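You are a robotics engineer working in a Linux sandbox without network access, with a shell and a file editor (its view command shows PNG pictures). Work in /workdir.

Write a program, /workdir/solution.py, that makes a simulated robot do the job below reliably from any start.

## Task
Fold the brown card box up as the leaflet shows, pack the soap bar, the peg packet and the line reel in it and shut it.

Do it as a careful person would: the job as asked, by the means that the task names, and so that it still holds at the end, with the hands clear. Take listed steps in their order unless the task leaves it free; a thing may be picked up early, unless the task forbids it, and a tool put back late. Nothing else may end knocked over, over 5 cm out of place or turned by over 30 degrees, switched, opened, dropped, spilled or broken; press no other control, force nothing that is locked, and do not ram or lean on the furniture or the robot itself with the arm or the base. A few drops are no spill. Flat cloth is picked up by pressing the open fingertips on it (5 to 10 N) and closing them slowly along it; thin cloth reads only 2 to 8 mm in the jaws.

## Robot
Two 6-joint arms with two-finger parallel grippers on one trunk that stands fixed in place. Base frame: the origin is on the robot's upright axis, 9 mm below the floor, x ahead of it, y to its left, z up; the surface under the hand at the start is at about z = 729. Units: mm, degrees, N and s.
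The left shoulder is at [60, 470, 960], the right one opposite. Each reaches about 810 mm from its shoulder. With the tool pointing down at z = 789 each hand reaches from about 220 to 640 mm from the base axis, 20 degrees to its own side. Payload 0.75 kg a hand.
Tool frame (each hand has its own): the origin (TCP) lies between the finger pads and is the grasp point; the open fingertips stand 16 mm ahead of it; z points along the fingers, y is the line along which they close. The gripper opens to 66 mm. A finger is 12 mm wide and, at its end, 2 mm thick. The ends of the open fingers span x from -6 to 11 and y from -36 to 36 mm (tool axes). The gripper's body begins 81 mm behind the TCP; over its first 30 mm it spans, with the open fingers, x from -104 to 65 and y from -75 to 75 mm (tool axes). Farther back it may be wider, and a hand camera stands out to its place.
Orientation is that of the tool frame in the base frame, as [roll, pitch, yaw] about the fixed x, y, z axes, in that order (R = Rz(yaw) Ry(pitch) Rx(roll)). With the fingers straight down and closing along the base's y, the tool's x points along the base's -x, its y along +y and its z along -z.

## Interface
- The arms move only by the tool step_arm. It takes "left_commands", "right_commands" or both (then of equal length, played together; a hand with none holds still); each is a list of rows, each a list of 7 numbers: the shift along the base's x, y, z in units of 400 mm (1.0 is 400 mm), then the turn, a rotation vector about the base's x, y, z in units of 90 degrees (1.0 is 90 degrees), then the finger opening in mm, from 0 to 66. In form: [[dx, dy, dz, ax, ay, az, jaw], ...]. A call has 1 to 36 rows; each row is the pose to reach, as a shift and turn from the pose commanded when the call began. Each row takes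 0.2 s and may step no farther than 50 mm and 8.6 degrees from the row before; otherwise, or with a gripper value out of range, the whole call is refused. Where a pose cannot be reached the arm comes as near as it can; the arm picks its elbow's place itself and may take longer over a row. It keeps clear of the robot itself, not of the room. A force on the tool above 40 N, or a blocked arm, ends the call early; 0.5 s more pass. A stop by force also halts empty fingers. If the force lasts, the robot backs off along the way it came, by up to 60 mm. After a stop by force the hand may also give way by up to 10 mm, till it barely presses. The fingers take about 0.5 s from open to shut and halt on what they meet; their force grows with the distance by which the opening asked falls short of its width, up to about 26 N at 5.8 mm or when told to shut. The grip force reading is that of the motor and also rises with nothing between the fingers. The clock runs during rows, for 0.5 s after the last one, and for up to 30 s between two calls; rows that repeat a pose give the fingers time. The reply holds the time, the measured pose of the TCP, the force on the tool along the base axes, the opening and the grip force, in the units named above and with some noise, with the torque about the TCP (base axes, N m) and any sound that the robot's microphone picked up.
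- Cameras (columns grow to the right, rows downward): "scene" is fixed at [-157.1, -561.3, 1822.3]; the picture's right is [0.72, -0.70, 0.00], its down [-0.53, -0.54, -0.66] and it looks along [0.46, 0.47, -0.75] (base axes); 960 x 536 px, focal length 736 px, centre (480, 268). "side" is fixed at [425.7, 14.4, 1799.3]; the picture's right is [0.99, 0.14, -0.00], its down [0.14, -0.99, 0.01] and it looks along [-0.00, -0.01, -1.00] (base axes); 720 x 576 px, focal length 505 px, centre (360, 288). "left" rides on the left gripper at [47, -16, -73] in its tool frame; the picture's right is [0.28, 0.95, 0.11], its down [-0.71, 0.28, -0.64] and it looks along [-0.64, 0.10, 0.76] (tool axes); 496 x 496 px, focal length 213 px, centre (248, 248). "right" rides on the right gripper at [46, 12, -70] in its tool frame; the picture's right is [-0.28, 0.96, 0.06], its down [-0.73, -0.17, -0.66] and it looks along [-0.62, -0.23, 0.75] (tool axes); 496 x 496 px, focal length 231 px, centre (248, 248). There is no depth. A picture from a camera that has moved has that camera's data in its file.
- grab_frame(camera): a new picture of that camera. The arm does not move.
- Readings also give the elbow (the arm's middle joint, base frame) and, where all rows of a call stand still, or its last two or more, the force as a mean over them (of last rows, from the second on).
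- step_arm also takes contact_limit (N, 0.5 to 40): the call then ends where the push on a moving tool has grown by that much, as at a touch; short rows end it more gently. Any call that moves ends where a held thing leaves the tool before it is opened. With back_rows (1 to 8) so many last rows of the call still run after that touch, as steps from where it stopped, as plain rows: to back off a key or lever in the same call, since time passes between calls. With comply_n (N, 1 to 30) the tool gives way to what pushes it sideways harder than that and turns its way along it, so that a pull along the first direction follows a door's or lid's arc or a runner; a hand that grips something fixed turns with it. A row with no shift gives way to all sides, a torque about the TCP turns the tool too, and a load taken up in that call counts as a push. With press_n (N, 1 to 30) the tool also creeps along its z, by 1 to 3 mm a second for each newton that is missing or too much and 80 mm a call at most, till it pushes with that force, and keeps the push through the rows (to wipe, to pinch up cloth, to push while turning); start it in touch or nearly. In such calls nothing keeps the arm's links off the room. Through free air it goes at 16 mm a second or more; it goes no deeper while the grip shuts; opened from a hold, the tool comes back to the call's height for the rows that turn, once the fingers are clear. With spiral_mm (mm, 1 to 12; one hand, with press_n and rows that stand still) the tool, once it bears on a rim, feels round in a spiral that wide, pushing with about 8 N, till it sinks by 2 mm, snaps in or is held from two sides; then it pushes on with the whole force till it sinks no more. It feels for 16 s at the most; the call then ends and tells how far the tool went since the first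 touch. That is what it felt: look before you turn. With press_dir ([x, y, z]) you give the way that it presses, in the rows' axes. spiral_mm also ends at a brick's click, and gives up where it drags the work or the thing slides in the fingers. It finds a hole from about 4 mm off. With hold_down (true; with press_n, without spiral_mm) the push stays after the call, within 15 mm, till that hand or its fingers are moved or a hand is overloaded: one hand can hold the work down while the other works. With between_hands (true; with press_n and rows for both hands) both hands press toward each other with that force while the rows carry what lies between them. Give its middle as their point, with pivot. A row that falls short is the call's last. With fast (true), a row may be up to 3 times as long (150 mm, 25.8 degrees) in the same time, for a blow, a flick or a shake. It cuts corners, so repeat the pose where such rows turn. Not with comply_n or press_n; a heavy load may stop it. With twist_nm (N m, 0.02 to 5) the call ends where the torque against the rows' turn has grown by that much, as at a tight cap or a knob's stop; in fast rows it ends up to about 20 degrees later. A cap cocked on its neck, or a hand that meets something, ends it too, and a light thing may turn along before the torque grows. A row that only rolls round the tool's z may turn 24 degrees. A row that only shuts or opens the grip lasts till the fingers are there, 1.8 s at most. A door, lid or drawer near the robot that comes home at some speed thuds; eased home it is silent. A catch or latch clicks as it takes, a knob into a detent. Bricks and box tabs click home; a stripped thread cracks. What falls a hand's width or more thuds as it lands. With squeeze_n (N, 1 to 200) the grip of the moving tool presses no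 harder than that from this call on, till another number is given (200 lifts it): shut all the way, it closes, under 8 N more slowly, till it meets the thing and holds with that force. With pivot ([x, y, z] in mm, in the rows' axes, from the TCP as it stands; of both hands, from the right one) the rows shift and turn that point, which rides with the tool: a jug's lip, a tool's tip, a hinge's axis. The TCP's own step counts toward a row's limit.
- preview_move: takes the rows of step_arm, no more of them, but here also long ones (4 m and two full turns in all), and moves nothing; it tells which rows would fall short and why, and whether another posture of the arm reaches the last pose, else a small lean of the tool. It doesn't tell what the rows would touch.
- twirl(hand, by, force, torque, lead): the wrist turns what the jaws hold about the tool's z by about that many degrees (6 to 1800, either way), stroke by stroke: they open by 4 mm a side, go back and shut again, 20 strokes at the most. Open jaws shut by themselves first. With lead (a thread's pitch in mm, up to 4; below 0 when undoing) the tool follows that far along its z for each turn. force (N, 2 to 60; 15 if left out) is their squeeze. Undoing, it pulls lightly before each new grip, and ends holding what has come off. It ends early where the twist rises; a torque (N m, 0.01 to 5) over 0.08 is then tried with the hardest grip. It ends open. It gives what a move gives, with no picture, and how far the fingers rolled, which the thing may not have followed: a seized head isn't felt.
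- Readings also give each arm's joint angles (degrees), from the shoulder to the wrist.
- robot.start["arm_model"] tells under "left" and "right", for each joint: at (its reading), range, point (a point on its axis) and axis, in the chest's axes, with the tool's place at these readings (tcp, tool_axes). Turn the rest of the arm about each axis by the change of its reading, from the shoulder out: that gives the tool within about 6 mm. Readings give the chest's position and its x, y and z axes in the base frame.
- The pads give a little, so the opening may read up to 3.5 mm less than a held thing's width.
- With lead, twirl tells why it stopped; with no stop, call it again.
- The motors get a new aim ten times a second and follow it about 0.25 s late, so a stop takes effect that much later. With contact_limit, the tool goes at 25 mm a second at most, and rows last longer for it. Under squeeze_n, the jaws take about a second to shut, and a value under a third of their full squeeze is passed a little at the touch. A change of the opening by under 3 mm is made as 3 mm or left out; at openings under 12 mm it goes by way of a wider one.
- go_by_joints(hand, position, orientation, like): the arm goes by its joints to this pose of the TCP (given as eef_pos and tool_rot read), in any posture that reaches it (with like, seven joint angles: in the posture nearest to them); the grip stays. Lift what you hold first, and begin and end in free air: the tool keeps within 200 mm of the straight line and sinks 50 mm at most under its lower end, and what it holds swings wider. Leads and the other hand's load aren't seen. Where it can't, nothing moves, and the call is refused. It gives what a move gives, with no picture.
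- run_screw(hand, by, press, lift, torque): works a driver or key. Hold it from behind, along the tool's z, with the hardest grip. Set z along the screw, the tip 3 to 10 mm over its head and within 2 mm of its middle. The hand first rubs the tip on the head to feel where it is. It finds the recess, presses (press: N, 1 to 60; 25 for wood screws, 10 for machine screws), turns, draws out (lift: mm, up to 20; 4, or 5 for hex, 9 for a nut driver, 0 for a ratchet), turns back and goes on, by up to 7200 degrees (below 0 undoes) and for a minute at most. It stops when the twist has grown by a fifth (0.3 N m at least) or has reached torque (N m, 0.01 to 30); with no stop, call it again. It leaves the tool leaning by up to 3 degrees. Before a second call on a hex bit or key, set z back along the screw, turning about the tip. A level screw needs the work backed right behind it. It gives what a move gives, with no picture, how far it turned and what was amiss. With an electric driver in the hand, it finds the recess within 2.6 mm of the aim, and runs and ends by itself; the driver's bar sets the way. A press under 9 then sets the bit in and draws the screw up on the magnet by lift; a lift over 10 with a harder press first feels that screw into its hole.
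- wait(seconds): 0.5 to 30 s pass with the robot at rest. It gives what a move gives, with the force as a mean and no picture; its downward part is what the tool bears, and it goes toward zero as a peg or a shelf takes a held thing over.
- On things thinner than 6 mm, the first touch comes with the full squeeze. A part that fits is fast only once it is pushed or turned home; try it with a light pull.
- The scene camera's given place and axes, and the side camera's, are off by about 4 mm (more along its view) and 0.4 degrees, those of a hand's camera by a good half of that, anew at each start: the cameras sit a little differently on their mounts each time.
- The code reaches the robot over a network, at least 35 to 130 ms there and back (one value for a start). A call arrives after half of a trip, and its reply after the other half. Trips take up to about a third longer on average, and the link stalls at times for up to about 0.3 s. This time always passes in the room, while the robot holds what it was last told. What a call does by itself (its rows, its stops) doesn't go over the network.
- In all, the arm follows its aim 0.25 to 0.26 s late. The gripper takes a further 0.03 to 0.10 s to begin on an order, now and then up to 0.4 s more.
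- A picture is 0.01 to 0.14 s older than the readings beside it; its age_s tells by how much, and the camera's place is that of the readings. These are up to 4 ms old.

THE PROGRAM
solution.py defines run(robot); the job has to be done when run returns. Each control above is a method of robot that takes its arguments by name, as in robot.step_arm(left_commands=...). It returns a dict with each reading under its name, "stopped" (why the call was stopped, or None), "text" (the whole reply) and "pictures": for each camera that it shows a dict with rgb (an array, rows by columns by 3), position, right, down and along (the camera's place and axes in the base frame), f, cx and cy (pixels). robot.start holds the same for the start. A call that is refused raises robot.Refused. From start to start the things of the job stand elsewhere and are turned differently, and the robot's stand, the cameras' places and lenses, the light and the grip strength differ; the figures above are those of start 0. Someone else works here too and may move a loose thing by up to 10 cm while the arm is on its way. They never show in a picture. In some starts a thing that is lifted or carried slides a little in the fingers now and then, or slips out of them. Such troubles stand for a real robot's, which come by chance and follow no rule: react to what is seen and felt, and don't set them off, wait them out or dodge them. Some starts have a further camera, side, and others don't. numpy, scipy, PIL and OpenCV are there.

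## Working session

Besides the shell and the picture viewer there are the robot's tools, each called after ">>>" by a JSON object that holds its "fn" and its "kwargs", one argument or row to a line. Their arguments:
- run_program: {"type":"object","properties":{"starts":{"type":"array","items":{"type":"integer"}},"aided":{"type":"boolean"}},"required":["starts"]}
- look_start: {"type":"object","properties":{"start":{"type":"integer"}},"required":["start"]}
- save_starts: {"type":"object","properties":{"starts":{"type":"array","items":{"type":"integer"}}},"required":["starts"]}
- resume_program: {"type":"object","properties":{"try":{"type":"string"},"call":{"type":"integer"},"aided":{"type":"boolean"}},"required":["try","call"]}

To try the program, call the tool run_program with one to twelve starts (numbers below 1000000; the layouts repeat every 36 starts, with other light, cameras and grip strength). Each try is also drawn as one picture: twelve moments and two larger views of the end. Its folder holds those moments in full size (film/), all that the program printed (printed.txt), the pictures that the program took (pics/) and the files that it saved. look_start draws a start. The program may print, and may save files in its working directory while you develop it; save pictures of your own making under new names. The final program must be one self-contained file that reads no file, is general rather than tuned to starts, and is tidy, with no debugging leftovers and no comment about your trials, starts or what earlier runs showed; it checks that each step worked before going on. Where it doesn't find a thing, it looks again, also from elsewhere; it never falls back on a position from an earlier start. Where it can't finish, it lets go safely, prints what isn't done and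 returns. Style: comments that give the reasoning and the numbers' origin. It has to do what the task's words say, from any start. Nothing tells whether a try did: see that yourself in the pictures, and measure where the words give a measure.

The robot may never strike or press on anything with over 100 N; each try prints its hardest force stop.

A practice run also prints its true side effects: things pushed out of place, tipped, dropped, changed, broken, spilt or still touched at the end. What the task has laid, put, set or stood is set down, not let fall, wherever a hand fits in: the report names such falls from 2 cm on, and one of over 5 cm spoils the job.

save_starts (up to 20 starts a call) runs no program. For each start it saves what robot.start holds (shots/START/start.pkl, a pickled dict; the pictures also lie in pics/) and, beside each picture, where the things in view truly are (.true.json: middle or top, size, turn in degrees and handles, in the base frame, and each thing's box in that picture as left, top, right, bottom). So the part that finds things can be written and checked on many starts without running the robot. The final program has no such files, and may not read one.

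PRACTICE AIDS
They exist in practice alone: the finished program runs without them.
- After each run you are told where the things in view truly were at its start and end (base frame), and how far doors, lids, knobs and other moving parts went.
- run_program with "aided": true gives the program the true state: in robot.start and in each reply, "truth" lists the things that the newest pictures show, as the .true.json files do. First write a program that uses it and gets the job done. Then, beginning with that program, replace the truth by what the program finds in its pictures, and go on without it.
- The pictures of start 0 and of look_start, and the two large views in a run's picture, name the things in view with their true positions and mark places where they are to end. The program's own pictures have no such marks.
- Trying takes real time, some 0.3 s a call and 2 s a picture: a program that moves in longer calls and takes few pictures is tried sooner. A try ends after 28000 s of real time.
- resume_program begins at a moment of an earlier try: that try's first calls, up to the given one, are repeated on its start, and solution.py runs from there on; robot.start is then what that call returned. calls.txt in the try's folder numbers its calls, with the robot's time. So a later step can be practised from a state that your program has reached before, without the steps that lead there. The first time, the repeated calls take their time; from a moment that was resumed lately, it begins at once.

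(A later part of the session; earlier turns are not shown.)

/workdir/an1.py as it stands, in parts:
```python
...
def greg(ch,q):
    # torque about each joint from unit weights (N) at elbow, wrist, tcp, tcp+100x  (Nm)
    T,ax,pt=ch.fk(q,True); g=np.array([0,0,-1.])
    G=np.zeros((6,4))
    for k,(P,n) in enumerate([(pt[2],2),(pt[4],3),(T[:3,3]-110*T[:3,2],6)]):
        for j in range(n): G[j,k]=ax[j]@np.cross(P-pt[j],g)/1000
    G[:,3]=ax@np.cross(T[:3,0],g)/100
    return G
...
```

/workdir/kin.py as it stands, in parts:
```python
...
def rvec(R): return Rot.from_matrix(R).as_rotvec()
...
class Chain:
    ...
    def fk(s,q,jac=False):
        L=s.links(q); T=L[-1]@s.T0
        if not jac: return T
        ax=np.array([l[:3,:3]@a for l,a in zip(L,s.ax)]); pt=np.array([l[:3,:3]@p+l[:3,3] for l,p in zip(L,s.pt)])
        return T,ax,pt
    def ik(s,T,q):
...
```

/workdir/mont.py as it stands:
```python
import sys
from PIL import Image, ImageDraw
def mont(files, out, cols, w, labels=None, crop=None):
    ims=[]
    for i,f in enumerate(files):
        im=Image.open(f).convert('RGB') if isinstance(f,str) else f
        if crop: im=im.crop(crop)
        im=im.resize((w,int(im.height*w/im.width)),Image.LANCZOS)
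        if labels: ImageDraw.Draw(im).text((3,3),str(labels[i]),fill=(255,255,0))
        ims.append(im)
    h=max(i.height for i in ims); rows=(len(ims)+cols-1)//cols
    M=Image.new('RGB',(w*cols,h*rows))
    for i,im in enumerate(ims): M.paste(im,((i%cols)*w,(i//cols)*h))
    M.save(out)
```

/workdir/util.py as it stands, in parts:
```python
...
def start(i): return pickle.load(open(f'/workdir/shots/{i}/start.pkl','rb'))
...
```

```bash
cd /workdir; cat > an3.py <<'E'
from an1 import *
from mont import *
np.set_printoptions(precision=1,suppress=True,linewidth=250)
d=sorted(glob.glob('runs/*'))[-1]
s,data=pickle.load(open(d+'/data.pkl','rb'))
for h,D in data[::3]:
    q=np.array([np.array(r[h+'_joint angles'])[J] for qc,r in D]); qc=np.array([x[0] for x in D])
    print(h,qc[0]); print(' '.join(f'{x:.1f}' for x in (qc-qc[0])[:,0]))
    for j in range(6): print(j,' '.join(f'{x:.1f}' for x in (q-qc)[:,j]))
for h,D in data:
    q=np.array([np.array(r[h+'_joint angles'])[J] for qc,r in D]); qc=np.array([x[0] for x in D]); e=q-qc
    print(h,qc[0],'band',(e[22]-e[8])/2,'mid',(e[22]+e[8])/2)
mont([f for f in sorted(glob.glob(d+'/pics/*.png'))[4:7]],'v/a.png',3,660)
E
python3 an3.py
```

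```text
left [ 34.5  17.6 108.9   0.   53.6  34.4]
0.0 0.0 0.5 1.0 1.5 2.0 2.5 3.0 3.5 3.5 3.0 2.5 2.0 1.5 1.0 0.5 0.0 -0.5 -1.0 -1.5 -2.0 -2.5 -3.0 3.0 -3.0 0.0
0 -0.7 -0.7 -0.4 -0.2 -0.4 -0.4 -0.3 -0.2 -0.2 -0.2 -0.3 0.0 0.0 0.1 0.0 0.1 0.0 0.0 -0.2 0.1 -0.1 -0.1 0.0 -0.2 -0.1 -0.4
1 -1.9 -1.9 -1.9 -1.7 -1.9 -2.1 -1.7 -1.8 -1.9 -1.9 -1.4 -0.9 -0.4 0.0 0.2 0.5 0.4 0.5 0.5 0.6 0.7 0.7 0.6 -2.0 1.0 -1.6
2 1.5 1.5 0.9 0.4 0.2 0.4 0.4 0.3 0.5 0.5 1.1 1.0 0.8 1.3 1.2 1.0 1.0 1.0 0.8 1.0 0.9 1.0 1.1 1.1 1.2 1.2
3 0.6 0.6 0.3 0.1 -0.0 -0.1 -0.0 -0.0 -0.1 -0.1 0.4 0.3 0.3 0.2 0.3 0.2 0.3 0.3 0.4 0.4 0.5 0.5 0.6 -0.1 0.4 0.3
4 0.2 0.2 0.4 0.3 0.2 0.2 0.2 0.1 -0.2 -0.2 0.3 0.2 0.2 0.0 -0.2 0.4 -0.1 0.2 0.1 0.0 0.2 0.0 -0.3 -0.5 -0.4 -1.1
5 -0.8 -0.8 -0.6 -0.1 -0.5 -0.4 -0.2 -0.0 -0.4 -0.4 -0.4 -0.1 -0.1 0.1 -0.2 0.2 -0.1 -0.2 -0.5 -0.1 -0.3 -0.5 -0.0 -0.0 -0.3 -0.4
right [60.9 43.6 75.3 -2.2 16.2  2.6]
0.0 0.0 0.5 1.0 1.5 2.0 2.5 3.0 3.5 3.5 3.0 2.5 2.0 1.5 1.0 0.5 0.0 -0.5 -1.0 -1.5 -2.0 -2.5 -3.0 3.0 -3.0 0.0
0 -0.5 -0.5 -0.4 -0.5 -0.5 -0.6 -0.6 -0.5 -0.5 -0.5 -0.1 -0.1 -0.1 -0.2 -0.2 -0.1 -0.2 -0.1 -0.2 -0.2 -0.2 -0.2 -0.2 -0.7 0.0 -0.3
1 -1.0 -1.0 -0.7 -0.7 -0.6 -0.6 -0.4 -0.5 -0.6 -0.6 -0.1 0.3 0.8 1.3 1.8 1.9 2.2 2.1 2.2 2.1 2.2 2.2 2.4 -0.4 2.8 -0.1
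2 2.0 2.0 1.5 1.0 0.9 0.7 0.4 0.5 0.8 0.8 1.3 1.6 1.5 1.0 1.2 1.2 0.8 1.1 1.2 1.2 1.2 1.0 1.1 0.5 0.3 0.8
3 2.6 2.6 1.9 2.5 2.8 3.3 2.7 2.5 2.0 2.0 2.4 2.5 2.5 3.4 3.2 2.2 3.6 3.0 4.1 4.3 4.6 5.1 6.0 3.5 4.0 3.1
4 -0.2 -0.2 -0.9 -1.1 -1.0 -1.0 -0.6 -0.8 -0.9 -0.9 -0.3 -0.1 -0.1 -0.2 0.0 0.0 0.2 0.0 -0.2 0.0 0.0 -0.1 -0.1 -0.8 0.0 -1.0
5 -2.6 -2.6 -1.9 -2.6 -3.1 -3.4 -2.9 -3.0 -2.3 -2.3 -2.3 -2.2 -2.2 -3.2 -2.9 -2.3 -3.5 -3.0 -4.0 -4.2 -4.6 -5.1 -5.9 -3.7 -4.0 -3.3
left [ 34.5  17.6 108.9   0.   53.6  34.4] band [ 0.1  1.2  0.3  0.4 -0.1  0.2] mid [-0.1 -0.6  0.8  0.2 -0.2 -0.2]
left [54.9 34.9 84.9 -4.8 30.4 98.4] band [ 0.1  1.4  0.2 -0.2  0.1  0.6] mid [ 0.5  0.2  1.2 -2.6 -0.3  2.5]
right [45.  25.  90.   0.  65.  44.9] band [0.1 1.4 0.2 0.2 0.3 0.2] mid [ 0.2  0.1  0.6 -0.1 -0.3  0.1]
right [60.9 43.6 75.3 -2.2 16.2  2.6] band [ 0.2  1.5  0.2  2.   0.4 -1.8] mid [-0.3  0.9  0.9  4.  -0.5 -4.1]
```

View /workdir/v/a.png

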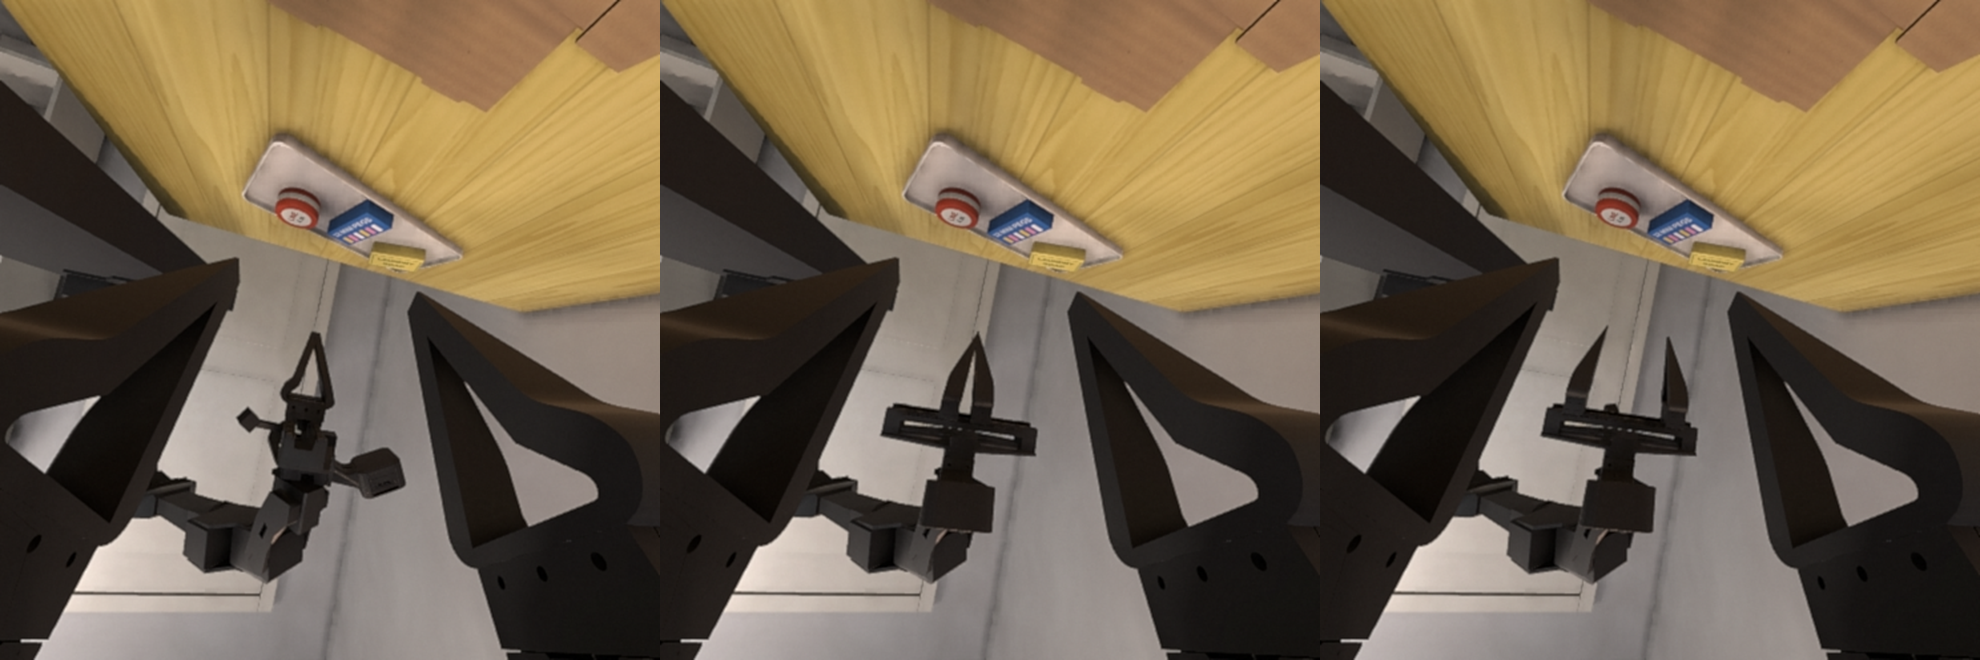

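```bash
cd /workdir
cat > src/a_base.py <<'E'
import cv2
import numpy as np
from scipy import ndimage
from scipy.spatial.transform import Rotation

HANDS = ("left", "right")
X, Y, Z = np.eye(3)


class Failed(Exception):
    """A step could not be done; the text says which."""


# ---------------------------------------------------------------- poses

def unit(v):
    v = np.asarray(v, float)
    return v / np.linalg.norm(v, axis=-1, keepdims=True)


def rot(v):
    """Rotation matrix of a rotation vector (radians)."""
    a = float(np.sqrt(v[0] ** 2 + v[1] ** 2 + v[2] ** 2))
    if a < 1e-12:
        return np.eye(3)
    x, y, z = v[0] / a, v[1] / a, v[2] / a
    k = np.array([[0, -z, y], [z, 0, -x], [-y, x, 0]])
    return np.eye(3) + np.sin(a) * k + (1 - np.cos(a)) * k @ k


def turn(axis, degrees):
    return rot(np.asarray(axis, float) * np.radians(degrees))


def rotvec(r):
    v = 0.5 * np.array([r[2, 1] - r[1, 2], r[0, 2] - r[2, 0], r[1, 0] - r[0, 1]])
    sin, cos = np.sqrt(v @ v), (r[0, 0] + r[1, 1] + r[2, 2] - 1) / 2
    if cos < -0.99:
        return Rotation.from_matrix(r[:3, :3]).as_rotvec()
    return v * (np.arctan2(sin, cos) / sin if sin > 1e-12 else 1)


def pose(p=(0, 0, 0), r=None):
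    t = np.eye(4)
    t[:3, 3] = p
    if r is not None:
        t[:3, :3] = r
    return t


def inverse(t):
    return pose(-t[:3, :3].T @ t[:3, 3], t[:3, :3].T)


def apply(t, points):
    return np.asarray(points, float) @ t[:3, :3].T + t[:3, 3]


def about(point, axis, degrees):
    """The motion that turns things about a line."""
    r = turn(axis, degrees)
    return pose(point - r @ point, r)


def gap(a, b):
    """Shift and rotation vector that lead from pose a to pose b."""
    return b[:3, 3] - a[:3, 3], rotvec(b[:3, :3] @ a[:3, :3].T)


def blend(a, b, f):
    shift, spin = gap(a, b)
    return pose(a[:3, 3] + f * shift, rot(f * spin) @ a[:3, :3])


def heading(v):
    return np.degrees(np.arctan2(v[1], v[0]))


def wrap(degrees, period=360):
    return (degrees + period / 2) % period - period / 2


E
cat > src/b_arm.py <<'E'
# ---------------------------------------------------------------- arms

JOINTS = [0, 1, 3, 4, 5, 6]     # the third of the seven readings is a dummy
BAND = np.array([0.12, 1.3, 0.25, 0.2, 0.2, 0.15])


class Arm:
    def __init__(self, start, hand):
        self.hand = hand
        model = start["arm_model"][hand]
        chest = pose(start["chest position"], np.array(start["chest axes"]).T)
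        self.at = np.array(model["at"])[JOINTS]
        self.limits = np.array(model["range"])[JOINTS].T + [[3], [-3]]
        self.points = apply(chest, np.array(model["point"])[JOINTS])
        self.axes = unit(np.array(model["axis"])[JOINTS] @ chest[:3, :3].T)
        u, _, v = np.linalg.svd(np.array(model["tool_axes"]).T)
        self.tool = chest @ pose(model["tcp"], u @ v)
        self.shoulder = self.points[1]
        self.error = np.zeros(N_ERROR)
        self.jaw = 66.0
        self.read(start)
        self.lead = np.zeros(6)
        self.command = self.chain(self.q)[0]
        self.aim = self.q.copy()

    def chain(self, q):
        t, axes, points = np.eye(4), [], []
        for axis, point, angle in zip(self.axes, self.points, q - self.at):
            t = t @ about(point, axis, angle)
            axes.append(t[:3, :3] @ axis)
            points.append(t[:3, :3] @ point + t[:3, 3])
        return t @ self.tool, np.array(axes), np.array(points)

    def solve(self, goal, q):
        q = np.array(q, float)
        for _ in range(40):
            t, axes, points = self.chain(q)
            shift, spin = gap(t, goal)
            miss = np.r_[shift, 200 * spin]
            if miss @ miss < 1e-3:
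                break
            jac = np.c_[np.cross(axes, t[:3, 3] - points), 200 * axes].T
            step = np.degrees(np.linalg.solve(jac.T @ jac + 25 * np.eye(6), jac.T @ miss))
            q = np.clip(q + step * min(1, 20 / abs(step).max()), *self.limits)
        return q, np.sqrt(miss @ miss)

    def read(self, reply):
        h = self.hand
        self.reading = pose(reply[h + "_eef_pos"], Rotation.from_euler("xyz", reply[h + "_tool_rot"], degrees=True).as_matrix())
        self.q = np.array(reply[h + "_joint angles"])[JOINTS]
        t, axes, points = self.chain(self.q)
        shift, spin = gap(t, self.reading)
        jac = np.c_[np.cross(axes, t[:3, 3] - points), 60 * axes].T
        self.q += np.degrees(np.linalg.solve(jac.T @ jac + 3600 * np.eye(6), jac.T @ np.r_[shift, 60 * spin]))
        self.opening = reply[h + "_finger_gap"]
        self.force = np.array(reply.get(h + "_mean force", reply[h + "_force"]))

    def loads(self, q):
        """Gravity's moment about each joint, in N m, for rough link weights."""
        t, axes, points = self.chain(q)
        out = np.zeros(6)
        for place, newtons, joints in ((points[2], 8, 2), (points[4], 5, 3), (apply(t, [-10, 0, -110]), 8, 6)):
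            arm = place - points[:joints]
            out[:joints] += newtons * (arm[:, 0] * axes[:joints, 1] - arm[:, 1] * axes[:joints, 0]) / 1000
        return out

    def slack(self, q, error=None):
        error = self.error if error is None else error
        return error[:6] + error[6:12] * self.loads(q)

    def true(self, q=None):
        q = self.q if q is None else q
        return self.chain(q + self.slack(q))[0]

    def joints_for(self, goal, q):
        real, miss = self.solve(goal, q + self.slack(q))
        return real - self.slack(real - self.slack(real)), miss

    def band(self, q):
        band = BAND.copy()
        band[1] = 0.75 + 0.075 * abs(self.loads(q)[1])
        return band


N_ERROR = 12


class Hands:
    def __init__(self, robot):
        self.robot = robot
        self.arms = {h: Arm(robot.start, h) for h in HANDS}
        self.left, self.right = self.arms["left"], self.arms["right"]
        self.reply = robot.start

    def route(self, arm, goals, pace):
        """Joint angles and jaw openings, row by row, through a list of (pose, opening)."""
        q, jaw, rows = arm.aim, arm.jaw, []
        here = arm.true(q)
        for goal in goals:
            goal, opening = goal if isinstance(goal, tuple) else (goal, jaw)
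            shift, spin = gap(here, goal)
            n = int(max(1, np.ceil(np.linalg.norm(shift) / pace - 0.05), np.ceil(np.degrees(np.linalg.norm(spin)) / min(7, 1.5 + pace / 3))))
            for i in range(1, n + 1):
                q, miss = arm.joints_for(blend(here, goal, i / n), q)
                if miss > 3 and i == n:
                    raise Failed(f"the {arm.hand} arm does not reach {goal[:3, 3].round()} {q.round()}")
                rows.append((q, jaw + (opening - jaw) * i / n))
            here, jaw = goal, opening
        return rows

    def move(self, pace=30, free=HANDS, rest=1, options=None, **goals):
        routes = {h: self.route(self.arms[h], g if isinstance(g, list) else [g], pace) for h, g in goals.items()}
        return self.play(routes, free, rest, options)

    def play(self, routes, free=HANDS, rest=1, options=None):
        n = max(len(r) for r in routes.values())
        state = {h: (self.arms[h].aim, self.arms[h].lead, self.arms[h].jaw) for h in routes}
        plan = {h: [] for h in routes}
        for i in range(n):
            new, pause = {}, False
            for h, route in routes.items():
                arm = self.arms[h]
                q0, lead0, _ = state[h]
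                q, jaw = route[min(i, len(route) - 1)]
                band = arm.band(q)
                lead = np.clip(lead0 + 20 * (q - q0), -band, band)
                pause |= abs(lead - lead0)[1] > 1.0
                new[h] = (q, lead, jaw)
            for h in routes:
                q, lead, jaw = new[h]
                if pause:
                    plan[h].append((self.arms[h].chain(state[h][0] + lead)[0], state[h][2]))
                plan[h].append((self.arms[h].chain(q + lead)[0], jaw))
            state = new
        rows = {h: [(self.arms[h].command, self.arms[h].jaw)] for h in routes}
        for step in zip(*plan.values()):
            gaps = [gap(rows[h][-1][0], t) for h, (t, _) in zip(plan, step)]
            parts = int(max(max(np.linalg.norm(s) / 49, np.degrees(np.linalg.norm(w)) / 8.4) for s, w in gaps)) + 1
            for h, (t, jaw) in zip(plan, step):
                last = rows[h][-1][0]
                rows[h] += [(blend(last, t, (k + 1) / parts), jaw) for k in range(parts)]
        rows = {h: r[1:] + r[-1:] * rest for h, r in rows.items()}
        total = len(next(iter(rows.values())))
        self.heard = ""
        for first in range(0, total, 36):
            call = dict(options or {})
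            for h in rows:
                arm, part = self.arms[h], rows[h][first:first + 36]
                call[h + "_commands"] = [[*map(float, np.r_[gap(arm.command, t)[0] / 400, gap(arm.command, t)[1] / (np.pi / 2)]), float(jaw)] for t, jaw in part]
                arm.command, arm.jaw = part[-1]
            self.reply = self.robot.step_arm(**call)
            self.heard += " ".join(l for l in self.reply["text"].splitlines() if "click" in l or "sound" in l or "thud" in l)
            if self.reply["stopped"]:
                break
        for h, arm in self.arms.items():
            arm.read(self.reply)
            if h in routes:
                arm.aim, arm.lead = state[h][:2]
                if self.reply["stopped"]:
                    arm.aim, arm.lead = arm.q.copy(), np.zeros(6)
                elif h in free:
                    band = arm.band(arm.q)
                    arm.lead = np.clip(arm.aim + arm.lead - arm.q, -band, band)
                    arm.aim = arm.q.copy()
                arm.command = arm.chain(arm.aim + arm.lead)[0]
        return self.reply["stopped"]


E
cat > build.sh <<'E'
#!/bin/bash
# build.sh [script]: library + (dev helpers + script) -> solution.py ; lib.py = library alone
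cd /workdir; cat src/*.py > lib.py
if [ -n "$1" ]; then cat lib.py dev.py $1 > solution.py; else cp lib.py solution.py; fi
python3 -c "import ast;ast.parse(open('solution.py').read())"
E
chmod +x build.sh
cat > dev.py <<'E'
import pickle
np.set_printoptions(precision=1,suppress=True,linewidth=200)
def log(*a):
    with open('log.txt','a') as f: print(*a,file=f)
DOWN=np.diag([-1.,1,-1])
E
mkdir -p x; cat > x/cal.py <<'E'
def run(robot):
    H=Hands(robot); s=robot.start
    t=s['truth'][0]; B=pose(t['centre'],turn(Z,t['yaw']))
    rng=np.random.default_rng(1); data=[]
    park={'left':pose([330,520,1000],turn(Z,10)@DOWN),'right':pose([330,-520,1000],turn(Z,-10)@DOWN)}
    H.move(left=(park['left'],0),right=(park['right'],0))
    fixed={c:robot.grab_frame(camera=c)['pictures'][c] for c in ('scene','side')}
    for h in HANDS:
        a=H.arms[h]; k=0
        while k<30:
            p=B[:3,3]+[rng.uniform(-90,90),rng.uniform(-200,100),rng.uniform(50,140)]
            az=heading(p-a.shoulder); sp=rng.uniform(-150,150)
            R=turn(Z,az)@turn(Y,rng.uniform(-40,35))@turn(X,rng.uniform(-35,35))@turn(Z,sp)@DOWN
            T=pose(p,R)
            c=apply(T,[47,0,-73]); d=R@unit([-.4,0,.9]); g=c+d*(B[2,3]-c[2])/d[2]
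            if d[2]>-.55 or np.linalg.norm(g-B[:3,3]+[0,70,0])>130: continue
            if np.linalg.norm(gap(a.command,T)[1])>2.2 or (p-200*R[:,2])[0]<290 or (p-200*R[:,2])[0]>560: continue
            q,e=a.solve(T,a.q)
            if e>.1 or abs(q[5])>160 or q[4]<20 or q[2]<35 or abs(q[3])>90: continue
            if H.move(**{h:T}): log('stop',H.reply['stopped']); break
            k+=1
            e1=gap(T,a.true())[0]
            if k%2: H.move(**{h:T})
            log(h,e1,gap(T,a.true())[0],a.lead,a.loads(a.q)[1].round(1))
            data.append((h,T,H.reply,robot.grab_frame(camera=h)))
        H.move(**{h:[pose(B[:3,3]+[0,-150,200],turn(Z,az)@DOWN),park[h]]})
    pickle.dump((s,fixed,data),open('data.pkl','wb'))
E
./build.sh x/cal.py
```

```text
(no output)
```

>>> {"fn": "run_program", "kwargs": {
  "starts": [18,26,0],
  "aided": true
}}

```text
start 18: the program crashed; ended at 111 s after 78 calls; force stops 0; side effects: none; picture: runs/007_start18/film.png
truly, at the start (base frame, mm): brown card box middle [392.0, 46.0, 720.0], turned -4.0 degrees; soap bar middle [319.0, -212.0, 734.0], turned 91.0 degrees; brown card box inside top [392.0, 48.0, 721.0], turned -4.0 degrees; peg packet middle [422.0, -238.0, 734.0], turned -42.0 degrees; line reel middle [489.0, -291.0, 734.0], turned 123.0 degrees; small white tray middle [406.0, -248.0, 725.0], turned -103.0 degrees; brown card box inner wall middle [381.0, -126.0, 720.0], turned to -0.0 degrees (shut 90.0, open 0.0); brown card box left side middle [270.0, 54.0, 720.0], turned to 0.0 degrees (shut 90.0, open 0.0); brown card box wall top middle [382.0, -97.0, 720.0], turned to -0.0 degrees (shut 90.0, open 0.0); brown card box back wall middle [399.0, 161.0, 720.0], turned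 to -0.0 degrees (shut 90.0, open 0.0); brown card box left back ear middle [278.0, 168.0, 720.0], turned to 0.0 degrees (shut 90.0, open 0.0); brown card box front wall middle [384.0, -69.0, 720.0], turned to -0.0 degrees (shut 90.0, open 0.0); brown card box left front ear middle [263.0, -61.0, 720.0], turned to -0.0 degrees (shut 90.0, open 0.0); brown card box right side middle [514.0, 38.0, 720.0], turned to 0.0 degrees (shut 90.0, open 0.0); brown card box right front ear middle [506.0, -77.0, 720.0], turned to -0.0 degrees (shut 90.0, open 0.0); brown card box right back ear middle [521.0, 152.0, 720.0], turned to 0.0 degrees (shut 90.0, open 0.0)
truly, at the end (base frame, mm): brown card box middle [392.0, 46.0, 720.0], turned -4.0 degrees; soap bar middle [319.0, -212.0, 734.0], turned 91.0 degrees; brown card box inside top [392.0, 48.0, 721.0], turned -4.0 degrees; peg packet middle [422.0, -238.0, 734.0], turned -42.0 degrees; line reel middle [489.0, -291.0, 734.0], turned 123.0 degrees; brown card box right side middle [514.0, 38.0, 720.0], turned to 0.0 degrees (shut 90.0, open 0.0); brown card box back wall middle [399.0, 161.0, 720.0], turned to -0.0 degrees (shut 90.0, open 0.0); brown card box right back ear middle [521.0, 152.0, 720.0], turned to 0.0 degrees (shut 90.0, open 0.0); brown card box front wall middle [384.0, -69.0, 720.0], turned to -0.0 degrees (shut 90.0, open 0.0); brown card box right front ear middle [506.0, -77.0, 720.0], turned to -0.0 degrees (shut 90.0, open 0.0); brown card box wall top middle [382.0, -97.0, 720.0], turned to -0.0 degrees (shut 90.0, open 0.0); brown card box left side middle [270.0, 54.0, 720.0], turned to 0.0 degrees (shut 90.0, open 0.0); brown card box left back ear middle [278.0, 168.0, 720.0], turned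 to 0.0 degrees (shut 90.0, open 0.0); brown card box inner wall middle [381.0, -126.0, 720.0], turned to -0.0 degrees (shut 90.0, open 0.0); brown card box lid middle [406.0, 270.0, 720.0], turned to 0.0 degrees (shut 90.0, open 0.0); brown card box right lid wing middle [518.0, 266.0, 720.0], turned to 0.0 degrees (shut 90.0, open 0.0)
truly, parts that move: brown card box inner wall turns from 90 (shut) to 0 (open) degrees: -0 at the start, -0 to -0 on the way, -0 at the end; brown card box left side turns from 90 (shut) to 0 (open) degrees: 0 at the start, 0 to 0 on the way, 0 at the end; brown card box wall top turns from 90 (shut) to 0 (open) degrees: -0 at the start, -0 to -0 on the way, -0 at the end; brown card box back wall turns from 90 (shut) to 0 (open) degrees: -0 at the start, -0 to -0 on the way, -0 at the end; brown card box left back ear turns from 90 (shut) to 0 (open) degrees: 0 at the start, 0 to 0 on the way, 0 at the end; brown card box front wall turns from 90 (shut) to 0 (open) degrees: -0 at the start, -0 to -0 on the way, -0 at the end; brown card box left front ear turns from 90 (shut) to 0 (open) degrees: -0 at the start, -0 to -0 on the way, -0 at the end; brown card box right side turns from 90 (shut) to 0 (open) degrees: 0 at the start, 0 to 0 on the way, 0 at the end
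Traceback (most recent call last):
  File "solution.py", line 281, in run
    H.move(**{h:[pose(B[:3,3]+[0,-150,200],turn(Z,az)@DOWN),park[h]]})
    ~~~~~~^^^^^^^^^^^^^^^^^^^^^^^^^^^^^^^^^^^^^^^^^^^^^^^^^^^^^^^^^^^^
  File "solution.py", line 194, in move
    routes = {h: self.route(self.arms[h], g if isinstance(g, list) else [g], pace) for h, g in goals.items()}
                 ~~~~~~~~~~^^^^^^^^^^^^^^^^^^^^^^^^^^^^^^^^^^^^^^^^^^^^^^^^^^^^^^^
  File "solution.py", line 188, in route
    raise Failed(f"the {arm.hand} arm does not reach {goal[:3, 3].round()} {q.round()}")
<run_path>.Failed: the left arm does not reach [ 392. -104.  920.] [ 60.  67.   5.   0. 106.  14.]

start 26: the program crashed; ended at 116 s after 78 calls; force stops 0; side effects: none; picture: runs/007_start26/film.png
truly, at the start (base frame, mm): brown card box middle [412.0, 63.0, 725.0], turned -13.0 degrees; soap bar middle [555.0, -265.0, 739.0], turned 93.0 degrees; brown card box inside top [412.0, 65.0, 726.0], turned -13.0 degrees; peg packet middle [454.0, -265.0, 739.0], turned 112.0 degrees; line reel middle [373.0, -250.0, 739.0], turned -163.0 degrees; small white tray middle [475.0, -260.0, 730.0], turned 85.0 degrees; brown card box left side middle [293.0, 91.0, 725.0], turned to 0.0 degrees (shut 90.0, open 0.0); brown card box inner wall middle [374.0, -104.0, 725.0], turned to -0.0 degrees (shut 90.0, open 0.0); brown card box left front ear middle [267.0, -22.0, 725.0], turned to -0.0 degrees (shut 90.0, open 0.0); brown card box front wall middle [386.0, -48.0, 725.0], turned to -0.0 degrees (shut 90.0, open 0.0); brown card box left back ear middle [318.0, 202.0, 725.0], turned to 0.0 degrees (shut 90.0, open 0.0); brown card box back wall middle [437.0, 175.0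, 725.0], turned to -0.0 degrees (shut 90.0, open 0.0); brown card box wall top middle [380.0, -77.0, 725.0], turned to -0.0 degrees (shut 90.0, open 0.0); brown card box right side middle [531.0, 36.0, 725.0], turned to 0.0 degrees (shut 90.0, open 0.0); brown card box right front ear middle [505.0, -76.0, 725.0], turned to -0.0 degrees (shut 90.0, open 0.0); brown card box right back ear middle [556.0, 148.0, 725.0], turned to 0.0 degrees (shut 90.0, open 0.0)
truly, at the end (base frame, mm): brown card box middle [412.0, 63.0, 725.0], turned -13.0 degrees; soap bar middle [555.0, -265.0, 739.0], turned 93.0 degrees; brown card box inside top [412.0, 65.0, 726.0], turned -13.0 degrees; peg packet middle [454.0, -265.0, 739.0], turned 112.0 degrees; line reel middle [373.0, -250.0, 739.0], turned -163.0 degrees; brown card box back wall middle [437.0, 175.0, 725.0], turned to -0.0 degrees (shut 90.0, open 0.0); brown card box left side middle [293.0, 91.0, 725.0], turned to 0.0 degrees (shut 90.0, open 0.0); brown card box front wall middle [386.0, -48.0, 725.0], turned to -0.0 degrees (shut 90.0, open 0.0); brown card box right side middle [531.0, 36.0, 725.0], turned to 0.0 degrees (shut 90.0, open 0.0); brown card box wall top middle [380.0, -77.0, 725.0], turned to -0.0 degrees (shut 90.0, open 0.0); brown card box left back ear middle [318.0, 202.0, 725.0], turned to 0.0 degrees (shut 90.0, open 0.0); brown card box left front ear middle [267.0, -22.0, 725.0], turned to -0.0 degrees (shut 90.0, open 0.0); brown card box right back ear middle [556.0, 148.0, 725.0], turned to 0.0 degrees (shut 90.0, open 0.0); brown card box right front ear middle [505.0, -76.0, 725.0], turned to -0.0 degrees (shut 90.0, open 0.0); brown card box inner wall middle [374.0, -104.0,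 725.0], turned to -0.0 degrees (shut 90.0, open 0.0); brown card box lid middle [462.0, 282.0, 725.0], turned to 0.0 degrees (shut 90.0, open 0.0)
truly, parts that move: brown card box left side turns from 90 (shut) to 0 (open) degrees: 0 at the start, 0 to 0 on the way, 0 at the end; brown card box inner wall turns from 90 (shut) to 0 (open) degrees: -0 at the start, -0 to -0 on the way, -0 at the end; brown card box left front ear turns from 90 (shut) to 0 (open) degrees: -0 at the start, -0 to -0 on the way, -0 at the end; brown card box front wall turns from 90 (shut) to 0 (open) degrees: -0 at the start, -0 to -0 on the way, -0 at the end; brown card box left back ear turns from 90 (shut) to 0 (open) degrees: 0 at the start, 0 to 0 on the way, 0 at the end; brown card box back wall turns from 90 (shut) to 0 (open) degrees: -0 at the start, -0 to -0 on the way, -0 at the end; brown card box wall top turns from 90 (shut) to 0 (open) degrees: -0 at the start, -0 to -0 on the way, -0 at the end; brown card box right side turns from 90 (shut) to 0 (open) degrees: 0 at the start, 0 to 0 on the way, 0 at the end
Traceback (most recent call last):
  File "solution.py", line 281, in run
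    H.move(**{h:[pose(B[:3,3]+[0,-150,200],turn(Z,az)@DOWN),park[h]]})
    ~~~~~~^^^^^^^^^^^^^^^^^^^^^^^^^^^^^^^^^^^^^^^^^^^^^^^^^^^^^^^^^^^^
  File "solution.py", line 194, in move
    routes = {h: self.route(self.arms[h], g if isinstance(g, list) else [g], pace) for h, g in goals.items()}
                 ~~~~~~~~~~^^^^^^^^^^^^^^^^^^^^^^^^^^^^^^^^^^^^^^^^^^^^^^^^^^^^^^^
  File "solution.py", line 188, in route
    raise Failed(f"the {arm.hand} arm does not reach {goal[:3, 3].round()} {q.round()}")
<run_path>.Failed: the left arm does not reach [412. -87. 925.] [58. 57. 25.  0. 96.  8.]

start 0: the program crashed; ended at 123 s after 78 calls; force stops 0; side effects: none; picture: runs/007_start0/film.png
truly, at the start (base frame, mm): brown card box middle [376.0, 127.0, 730.0], turned -3.0 degrees; soap bar middle [622.0, -166.0, 744.0], turned -173.0 degrees; brown card box inside top [376.0, 129.0, 732.0], turned -3.0 degrees; peg packet middle [516.0, -214.0, 744.0], turned -70.0 degrees; line reel middle [418.0, -233.0, 745.0], turned 117.0 degrees; brown card box front wall middle [370.0, 12.0, 730.0], turned to -0.0 degrees (shut 90.0, open 0.0); brown card box wall top middle [369.0, -17.0, 730.0], turned to -0.0 degrees (shut 90.0, open 0.0); brown card box left side middle [254.0, 133.0, 730.0], turned to 0.0 degrees (shut 90.0, open 0.0); brown card box left front ear middle [248.0, 18.0, 730.0], turned to -0.0 degrees (shut 90.0, open 0.0); brown card box inner wall middle [367.0, -45.0, 730.0], turned to -0.0 degrees (shut 90.0, open 0.0); brown card box right side middle [498.0, 121.0, 730.0], turned to 0.0 degrees (shut 90.0, open 0.0); brown card box right front ear middle [492.0, 6.0, 730.0], turned to -0.0 degrees (shut 90.0, open 0.0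); brown card box back wall middle [381.0, 242.0, 730.0], turned to -0.0 degrees (shut 90.0, open 0.0); small white tray middle [526.0, -216.0, 735.0], turned 102.0 degrees; brown card box left back ear middle [259.0, 247.0, 730.0], turned to 0.0 degrees (shut 90.0, open 0.0); brown card box right back ear middle [503.0, 235.0, 730.0], turned to 0.0 degrees (shut 90.0, open 0.0)
truly, at the end (base frame, mm): brown card box middle [376.0, 127.0, 730.0], turned -3.0 degrees; soap bar middle [622.0, -166.0, 744.0], turned -173.0 degrees; brown card box inside top [376.0, 129.0, 732.0], turned -3.0 degrees; peg packet middle [516.0, -214.0, 744.0], turned -70.0 degrees; line reel middle [418.0, -233.0, 745.0], turned 117.0 degrees; brown card box front wall middle [370.0, 12.0, 730.0], turned to -0.0 degrees (shut 90.0, open 0.0); brown card box wall top middle [369.0, -17.0, 730.0], turned to -0.0 degrees (shut 90.0, open 0.0); brown card box inner wall middle [367.0, -45.0, 730.0], turned to -0.0 degrees (shut 90.0, open 0.0); brown card box left front ear middle [248.0, 18.0, 730.0], turned to -0.0 degrees (shut 90.0, open 0.0); brown card box right front ear middle [492.0, 6.0, 730.0], turned to -0.0 degrees (shut 90.0, open 0.0); brown card box left side middle [254.0, 133.0, 730.0], turned to 0.0 degrees (shut 90.0, open 0.0); brown card box right side middle [498.0, 121.0, 730.0], turned to 0.0 degrees (shut 90.0, open 0.0); brown card box back wall middle [381.0, 242.0, 730.0], turned to -0.0 degrees (shut 90.0, open 0.0); brown card box left back ear middle [259.0, 247.0, 730.0], turned to 0.0 degrees (shut 90.0, open 0.0); brown card box right back ear middle [503.0, 235.0, 730.0], turned to 0.0 degrees (shut 90.0, open 0.0); small white tray middle [526.0, -216.0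, 735.0], turned 102.0 degrees
truly, parts that move: brown card box front wall turns from 90 (shut) to 0 (open) degrees: -0 at the start, -0 to -0 on the way, -0 at the end; brown card box wall top turns from 90 (shut) to 0 (open) degrees: -0 at the start, -0 to -0 on the way, -0 at the end; brown card box left side turns from 90 (shut) to 0 (open) degrees: 0 at the start, 0 to 0 on the way, 0 at the end; brown card box left front ear turns from 90 (shut) to 0 (open) degrees: -0 at the start, -0 to -0 on the way, -0 at the end; brown card box inner wall turns from 90 (shut) to 0 (open) degrees: -0 at the start, -0 to -0 on the way, -0 at the end; brown card box right side turns from 90 (shut) to 0 (open) degrees: 0 at the start, 0 to 0 on the way, 0 at the end; brown card box right front ear turns from 90 (shut) to 0 (open) degrees: -0 at the start, -0 to -0 on the way, -0 at the end; brown card box back wall turns from 90 (shut) to 0 (open) degrees: -0 at the start, -0 to -0 on the way, -0 at the end
Traceback (most recent call last):
  File "solution.py", line 281, in run
    H.move(**{h:[pose(B[:3,3]+[0,-150,200],turn(Z,az)@DOWN),park[h]]})
    ~~~~~~^^^^^^^^^^^^^^^^^^^^^^^^^^^^^^^^^^^^^^^^^^^^^^^^^^^^^^^^^^^^
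  File "solution.py", line 194, in move
    routes = {h: self.route(self.arms[h], g if isinstance(g, list) else [g], pace) for h, g in goals.items()}
                 ~~~~~~~~~~^^^^^^^^^^^^^^^^^^^^^^^^^^^^^^^^^^^^^^^^^^^^^^^^^^^^^^^
  File "solution.py", line 188, in route
    raise Failed(f"the {arm.hand} arm does not reach {goal[:3, 3].round()} {q.round()}")
<run_path>.Failed: the left arm does not reach [376. -23. 930.] [ 57.  59.  19.  -0. 102.   1.]
```

```bash
cd /workdir; sed -n '1,12p;31,42p' runs/007_start18/log.txt
```

```text
left [ 0.8  4.5 -7.5] [-0.5 -3.2 -4. ] [-0.1 -1.3  0.2 -0.1 -0.2  0.1] 7.3
left [-2.6  4.  -3.8] [-2.6  4.  -3.8] [ 0.1  0.5  0.2 -0.2 -0.2  0.1] 9.0
left [ 0.6 -1.8 -3.7] [ 1.4 -0.2  1.7] [ 0.1 -1.3  0.2 -0.2 -0.2  0.1] 8.3
left [-3.7  4.3 -8.4] [-3.7  4.3 -8.4] [-0.   1.4 -0.2  0.2  0.2 -0.1] 9.3
left [-0.2 -2.7  3.8] [ 2.  -2.5  2.9] [-0.1 -1.4  0.2  0.2 -0.2 -0.1] 8.8
left [-1.1  4.2 -5.3] [-1.1  4.2 -5.3] [ 0.1  1.4 -0.2  0.2  0.2 -0.1] 8.9
left [ 0.7 -2.5  4. ] [ 2.3 -2.7  3.7] [ 0.1 -1.4  0.2  0.  -0.2  0.1] 8.7
left [-1.   4.6 -5.3] [-1.   4.6 -5.3] [ 0.1  1.  -0.2 -0.2 -0.2  0.1] 9.1
left [-2.3 -2.1 -3.7] [ 2.8 -1.7  2.8] [-0.  -1.4  0.2  0.2 -0.2 -0.1] 9.3
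left [-0.2  4.9 -3.8] [-0.2  4.9 -3.8] [ 0.1  1.5 -0.2 -0.2  0.2  0.1] 9.4
left [ 1.3 -4.2  8.9] [-0.7 -1.   3.8] [-0.1  1.3 -0.1 -0.2 -0.2  0.1] 7.1
left [-1.3  4.5 -6.2] [-1.3  4.5 -6.2] [ 0.1  0.7  0.1 -0.2 -0.2  0.1] 8.9
```

```bash
cd /workdir; cat > x/id.py <<'E'
def run(robot):
    H=Hands(robot); a=H.left
    H.move(left=(pose([400,120,860],turn(Z,-45)@DOWN),0))
    C=[a.command.copy()]; q0=a.aim+a.lead
    def go(qc,n=1,rest=1):
        T=a.chain(qc)[0]; s,w=gap(C[0],T); d=np.r_[s/400,w/(np.pi/2)]; C[0]=T
        r=robot.step_arm(left_commands=[[*map(float,d*min(1,(i+1)/n)),0] for i in range(n+rest)]); a.read(r); return a.q-qc
    f=lambda v:' '.join(f'{x:.2f}' for x in v)
    for j,st in ((0,.1),(2,.2),(4,.2),(1,.3)):
        seq=list(range(1,9))+list(range(7,-9,-1))+list(range(-7,1))
        log('joint',j,f([go(q0+np.eye(6)[j]*st*k)[j] for k in seq]))
    for j in (0,1,2):
        for n in (2,6,20):
            o=[]
            for d in (4,0,-4,0):
                e=go(q0+np.eye(6)[j]*d,n)[j]; a.read(robot.wait(seconds=1.5)); o.append(f'{e:.2f}>{(a.q-q0)[j]-d:.2f}')
            log('big',j,n,*o)
E
./build.sh x/id.py
```

```text
(no output)
```

>>> {"fn": "run_program", "kwargs": {
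  "starts": [18]
}}

```text
start 18: the program ran to its end; ended at 295 s after 201 calls; force stops 0; side effects: none; picture: runs/008_start18/film.png
truly, at the start (base frame, mm): brown card box middle [392.0, 46.0, 720.0], turned -4.0 degrees; soap bar middle [319.0, -212.0, 734.0], turned 91.0 degrees; brown card box inside top [392.0, 48.0, 721.0], turned -4.0 degrees; peg packet middle [422.0, -238.0, 734.0], turned -42.0 degrees; line reel middle [489.0, -291.0, 734.0], turned 123.0 degrees; small white tray middle [406.0, -248.0, 725.0], turned -103.0 degrees; brown card box inner wall middle [381.0, -126.0, 720.0], turned to -0.0 degrees (shut 90.0, open 0.0); brown card box left side middle [270.0, 54.0, 720.0], turned to 0.0 degrees (shut 90.0, open 0.0); brown card box wall top middle [382.0, -97.0, 720.0], turned to -0.0 degrees (shut 90.0, open 0.0); brown card box back wall middle [399.0, 161.0, 720.0], turned to -0.0 degrees (shut 90.0, open 0.0); brown card box left back ear middle [278.0, 168.0, 720.0], turned to 0.0 degrees (shut 90.0, open 0.0); brown card box front wall middle [384.0, -69.0, 720.0], turned to -0.0 degrees (shut 90.0, open 0.0); brown card box left front ear middle [263.0, -61.0, 720.0], turned to -0.0 degrees (shut 90.0, open 0.0); brown card box right side middle [514.0, 38.0, 720.0], turned to 0.0 degrees (shut 90.0, open 0.0); brown card box right front ear middle [506.0, -77.0, 720.0], turned to -0.0 degrees (shut 90.0, open 0.0); brown card box right back ear middle [521.0, 152.0, 720.0], turned to 0.0 degrees (shut 90.0, open 0.0)
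truly, at the end (base frame, mm): brown card box middle [392.0, 46.0, 720.0], turned -4.0 degrees; soap bar middle [319.0, -212.0, 734.0], turned 91.0 degrees; brown card box inside top [392.0, 48.0, 721.0], turned -4.0 degrees; peg packet middle [422.0, -238.0, 734.0], turned -42.0 degrees; line reel middle [489.0, -291.0, 734.0], turned 123.0 degrees; brown card box back wall middle [399.0, 161.0, 720.0], turned to -0.0 degrees (shut 90.0, open 0.0); brown card box right back ear middle [521.0, 152.0, 720.0], turned to 0.0 degrees (shut 90.0, open 0.0); brown card box left back ear middle [278.0, 168.0, 720.0], turned to 0.0 degrees (shut 90.0, open 0.0); brown card box right side middle [514.0, 38.0, 720.0], turned to 0.0 degrees (shut 90.0, open 0.0); brown card box left side middle [270.0, 54.0, 720.0], turned to 0.0 degrees (shut 90.0, open 0.0); brown card box lid middle [406.0, 270.0, 720.0], turned to 0.0 degrees (shut 90.0, open 0.0); brown card box right lid wing middle [518.0, 266.0, 720.0], turned to 0.0 degrees (shut 90.0, open 0.0); brown card box left lid wing middle [295.0, 280.0, 720.0], turned to 0.0 degrees (shut 90.0, open 0.0); brown card box front wall middle [384.0, -69.0, 720.0], turned to -0.0 degrees (shut 90.0, open 0.0); small white tray middle [406.0, -248.0, 725.0], turned -103.0 degrees; brown card box wall top middle [382.0, -97.0, 720.0], turned to -0.0 degrees (shut 90.0, open 0.0)
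truly, parts that move: brown card box inner wall turns from 90 (shut) to 0 (open) degrees: -0 at the start, -0 to -0 on the way, -0 at the end; brown card box left side turns from 90 (shut) to 0 (open) degrees: 0 at the start, 0 to 0 on the way, 0 at the end; brown card box wall top turns from 90 (shut) to 0 (open) degrees: -0 at the start, -0 to -0 on the way, -0 at the end; brown card box back wall turns from 90 (shut) to 0 (open) degrees: -0 at the start, -0 to -0 on the way, -0 at the end; brown card box left back ear turns from 90 (shut) to 0 (open) degrees: 0 at the start, 0 to 0 on the way, 0 at the end; brown card box front wall turns from 90 (shut) to 0 (open) degrees: -0 at the start, -0 to -0 on the way, -0 at the end; brown card box left front ear turns from 90 (shut) to 0 (open) degrees: -0 at the start, -0 to -0 on the way, -0 at the end; brown card box right side turns from 90 (shut) to 0 (open) degrees: 0 at the start, 0 to 0 on the way, 0 at the end
```

```bash
cd /workdir; cat runs/008*/log.txt
```

```text
joint 0 -0.20 -0.30 -0.40 -0.37 -0.37 -0.39 -0.49 -0.45 -0.35 -0.25 -0.15 -0.14 -0.10 -0.09 -0.14 -0.13 -0.11 -0.12 -0.11 -0.18 -0.19 -0.09 -0.22 -0.19 -0.29 -0.39 -0.49 -0.51 -0.55 -0.56 -0.52 -0.52
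joint 2 0.32 0.64 0.69 0.77 0.56 0.36 0.23 0.20 0.40 0.60 0.80 0.99 1.15 1.04 0.73 0.96 1.15 0.81 0.99 1.17 0.96 1.06 0.91 1.01 0.81 0.62 0.66 0.46 0.53 0.35 0.35 0.35
joint 4 -0.37 -0.54 -0.68 -0.08 -0.28 -0.25 -0.45 -0.47 -0.27 -0.07 0.05 0.25 -0.02 0.14 -0.15 0.04 0.24 -0.09 0.11 0.31 0.01 0.21 -0.17 0.03 -0.17 -0.16 -0.36 -0.46 -0.66 -0.07 -0.27 -0.27
joint 1 -1.29 -1.07 -1.16 -1.17 -1.40 -1.19 -1.26 -1.50 -1.19 -0.90 -0.59 -0.29 0.01 0.32 0.62 0.92 1.20 1.44 1.47 1.55 1.22 1.46 1.28 1.28 0.96 0.66 0.39 0.09 -0.21 -0.53 -0.83 -1.12
big 0 2 -0.31>-0.31 -0.12>-0.12 -0.06>-0.06 -0.45>-0.45
big 0 6 -0.45>-0.45 -0.12>-0.12 -0.26>-0.26 -0.40>-0.40
big 0 20 -0.35>-0.35 -0.19>-0.19 -0.22>-0.22 -0.44>-0.44
big 1 2 -1.65>-1.65 1.09>1.09 1.14>1.14 -1.50>-1.48
big 1 6 -1.46>-1.46 1.11>1.10 1.11>1.11 -1.27>-1.26
big 1 20 -1.39>-1.39 1.32>1.30 1.37>1.37 -1.37>-1.37
big 2 2 0.25>0.24 0.93>0.91 0.69>0.64 0.22>0.22
big 2 6 0.24>0.32 1.23>1.23 1.09>1.09 0.28>0.31
big 2 20 0.63>0.63 0.83>0.82 0.62>0.62 -0.02>-0.01
```

```bash
cd /workdir; cat > an2.py <<'E'
from an1 import *
from scipy.optimize import least_squares
for f in ['runs/005_start0/data.pkl','runs/005_start3/data.pkl','runs/005_start16/data.pkl']:
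    s,fixed,data=pickle.load(open(f,'rb'))
    for hh in ('left',):
        ch=Chain(s,hh); D=[]; prev=None
        for h,T,r,p in data:
            if h!=hh: continue
            q=np.array(r[h+'_joint angles'])[J]; q,_=ch.ik(read(r,h),q); qc,_=ch.ik(T,q)
            if prev is not None:
                Tm=pose((T[:3,3]*.7+.3*prev[:3,3]),rot(.3*rvec(prev[:3,:3]@T[:3,:3].T))@T[:3,:3])
                qm,_=ch.ik(Tm,q)
                F,ax,pt=ch.fk(q,True); Jm=np.c_[np.cross(ax,F[:3,3]-pt),ax*57.3].T/57.3
                D.append((np.r_[F[:3,3]-T[:3,3],57.3*rvec(F[:3,:3]@T[:3,:3].T)],Jm,np.clip(qc-qm,-1,1),greg(ch,q)@[8,5,8,-8],T[:3,:3]))
            prev=T
        def res(x):
            return np.array([(e-np.r_[x[:3],R@x[3:6]]-Jm@(-x[6:12]*sg+x[12:18]*g))*[1,1,1,4,4,4] for e,Jm,sg,g,R in D]).ravel()
        x=least_squares(lambda x:np.r_[res(x),.05*x],np.zeros(18)).x
        print(s['left_tool_rot'],x[:6],x[6:12],x[12:],res(x).reshape(-1,6).std(0)/[1,1,1,4,4,4])
print(np.array([d[0] for d in D]).T.round(1))
E
python3 an2.py
```

```text
[179.4, -0.3, 180.0] [ 2.89 -3.06  6.6   1.15 -0.76 -0.01] [0.17 1.01 0.28 0.19 0.18 0.25] [0.   0.04 0.43 0.65 0.59 2.2 ] [0.79 1.05 2.93 0.28 0.25 0.13]
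[179.4, -0.6, -180.0] [ 3.24 -2.8   5.92  0.88 -0.96 -0.  ] [0.14 1.07 0.4  0.17 0.22 0.23] [0.   0.07 0.36 0.25 0.43 4.69] [0.73 0.78 3.15 0.29 0.24 0.12]
[179.5, -0.5, 179.9] [ 4.31 -3.41  5.57  0.88 -0.92  0.05] [0.11 0.99 0.45 0.17 0.3  0.26] [0.   0.01 0.48 0.76 0.24 7.3 ] [0.67 1.28 2.89 0.34 0.29 0.13]
[[ 0.  -3.  -1.8 -2.4 -2.2 -1.2 -4.  -4.1 -3.4 -3.6 -3.1 -7.8 -2.  -4.  -2.1 -3.7 -2.7 -3.7 -4.8 -2.6 -5.  -7.5 -1.3]
 [ 3.4  1.   3.1  2.   4.2 -0.1  2.2  2.3  3.4 -0.2  3.9  3.8  2.3 -1.1  5.3  0.7  1.5  3.8  1.8  2.1  1.9  6.1  1.2]
 [-2.6  6.5  4.7 -2.3  5.8  7.8 -5.9 -5.5  4.9 -1.7  4.2 -8.1  4.5 -5.6  4.8  5.4  3.9 -5.1 -4.3  3.7 -4.6 -6.7 -0. ]
 [ 0.4 -0.9  0.2  1.2 -0.5 -0.1  0.1  0.8  0.1 -0.3 -0.8  1.6 -0.8  0.3 -0.7  1.3  0.5  2.4  2.3 -0.2 -0.2  0.8  0.3]
 [ 0.6  0.9 -0.7  0.1  0.9  1.4  1.7  3.1  1.7  1.6  1.2  3.7  0.6  2.6  0.2  0.  -0.6  0.9  1.2 -0.1  1.8  3.3  0.7]
 [-0.1  0.1 -0.1 -0.3  0.6  0.5  0.1 -0.1 -0.6 -0.7  0.2 -0.1 -0.4 -0.3 -0.2 -1.   0.2 -0.4  0.3 -0.2  0.1  0.2 -0.5]]
```

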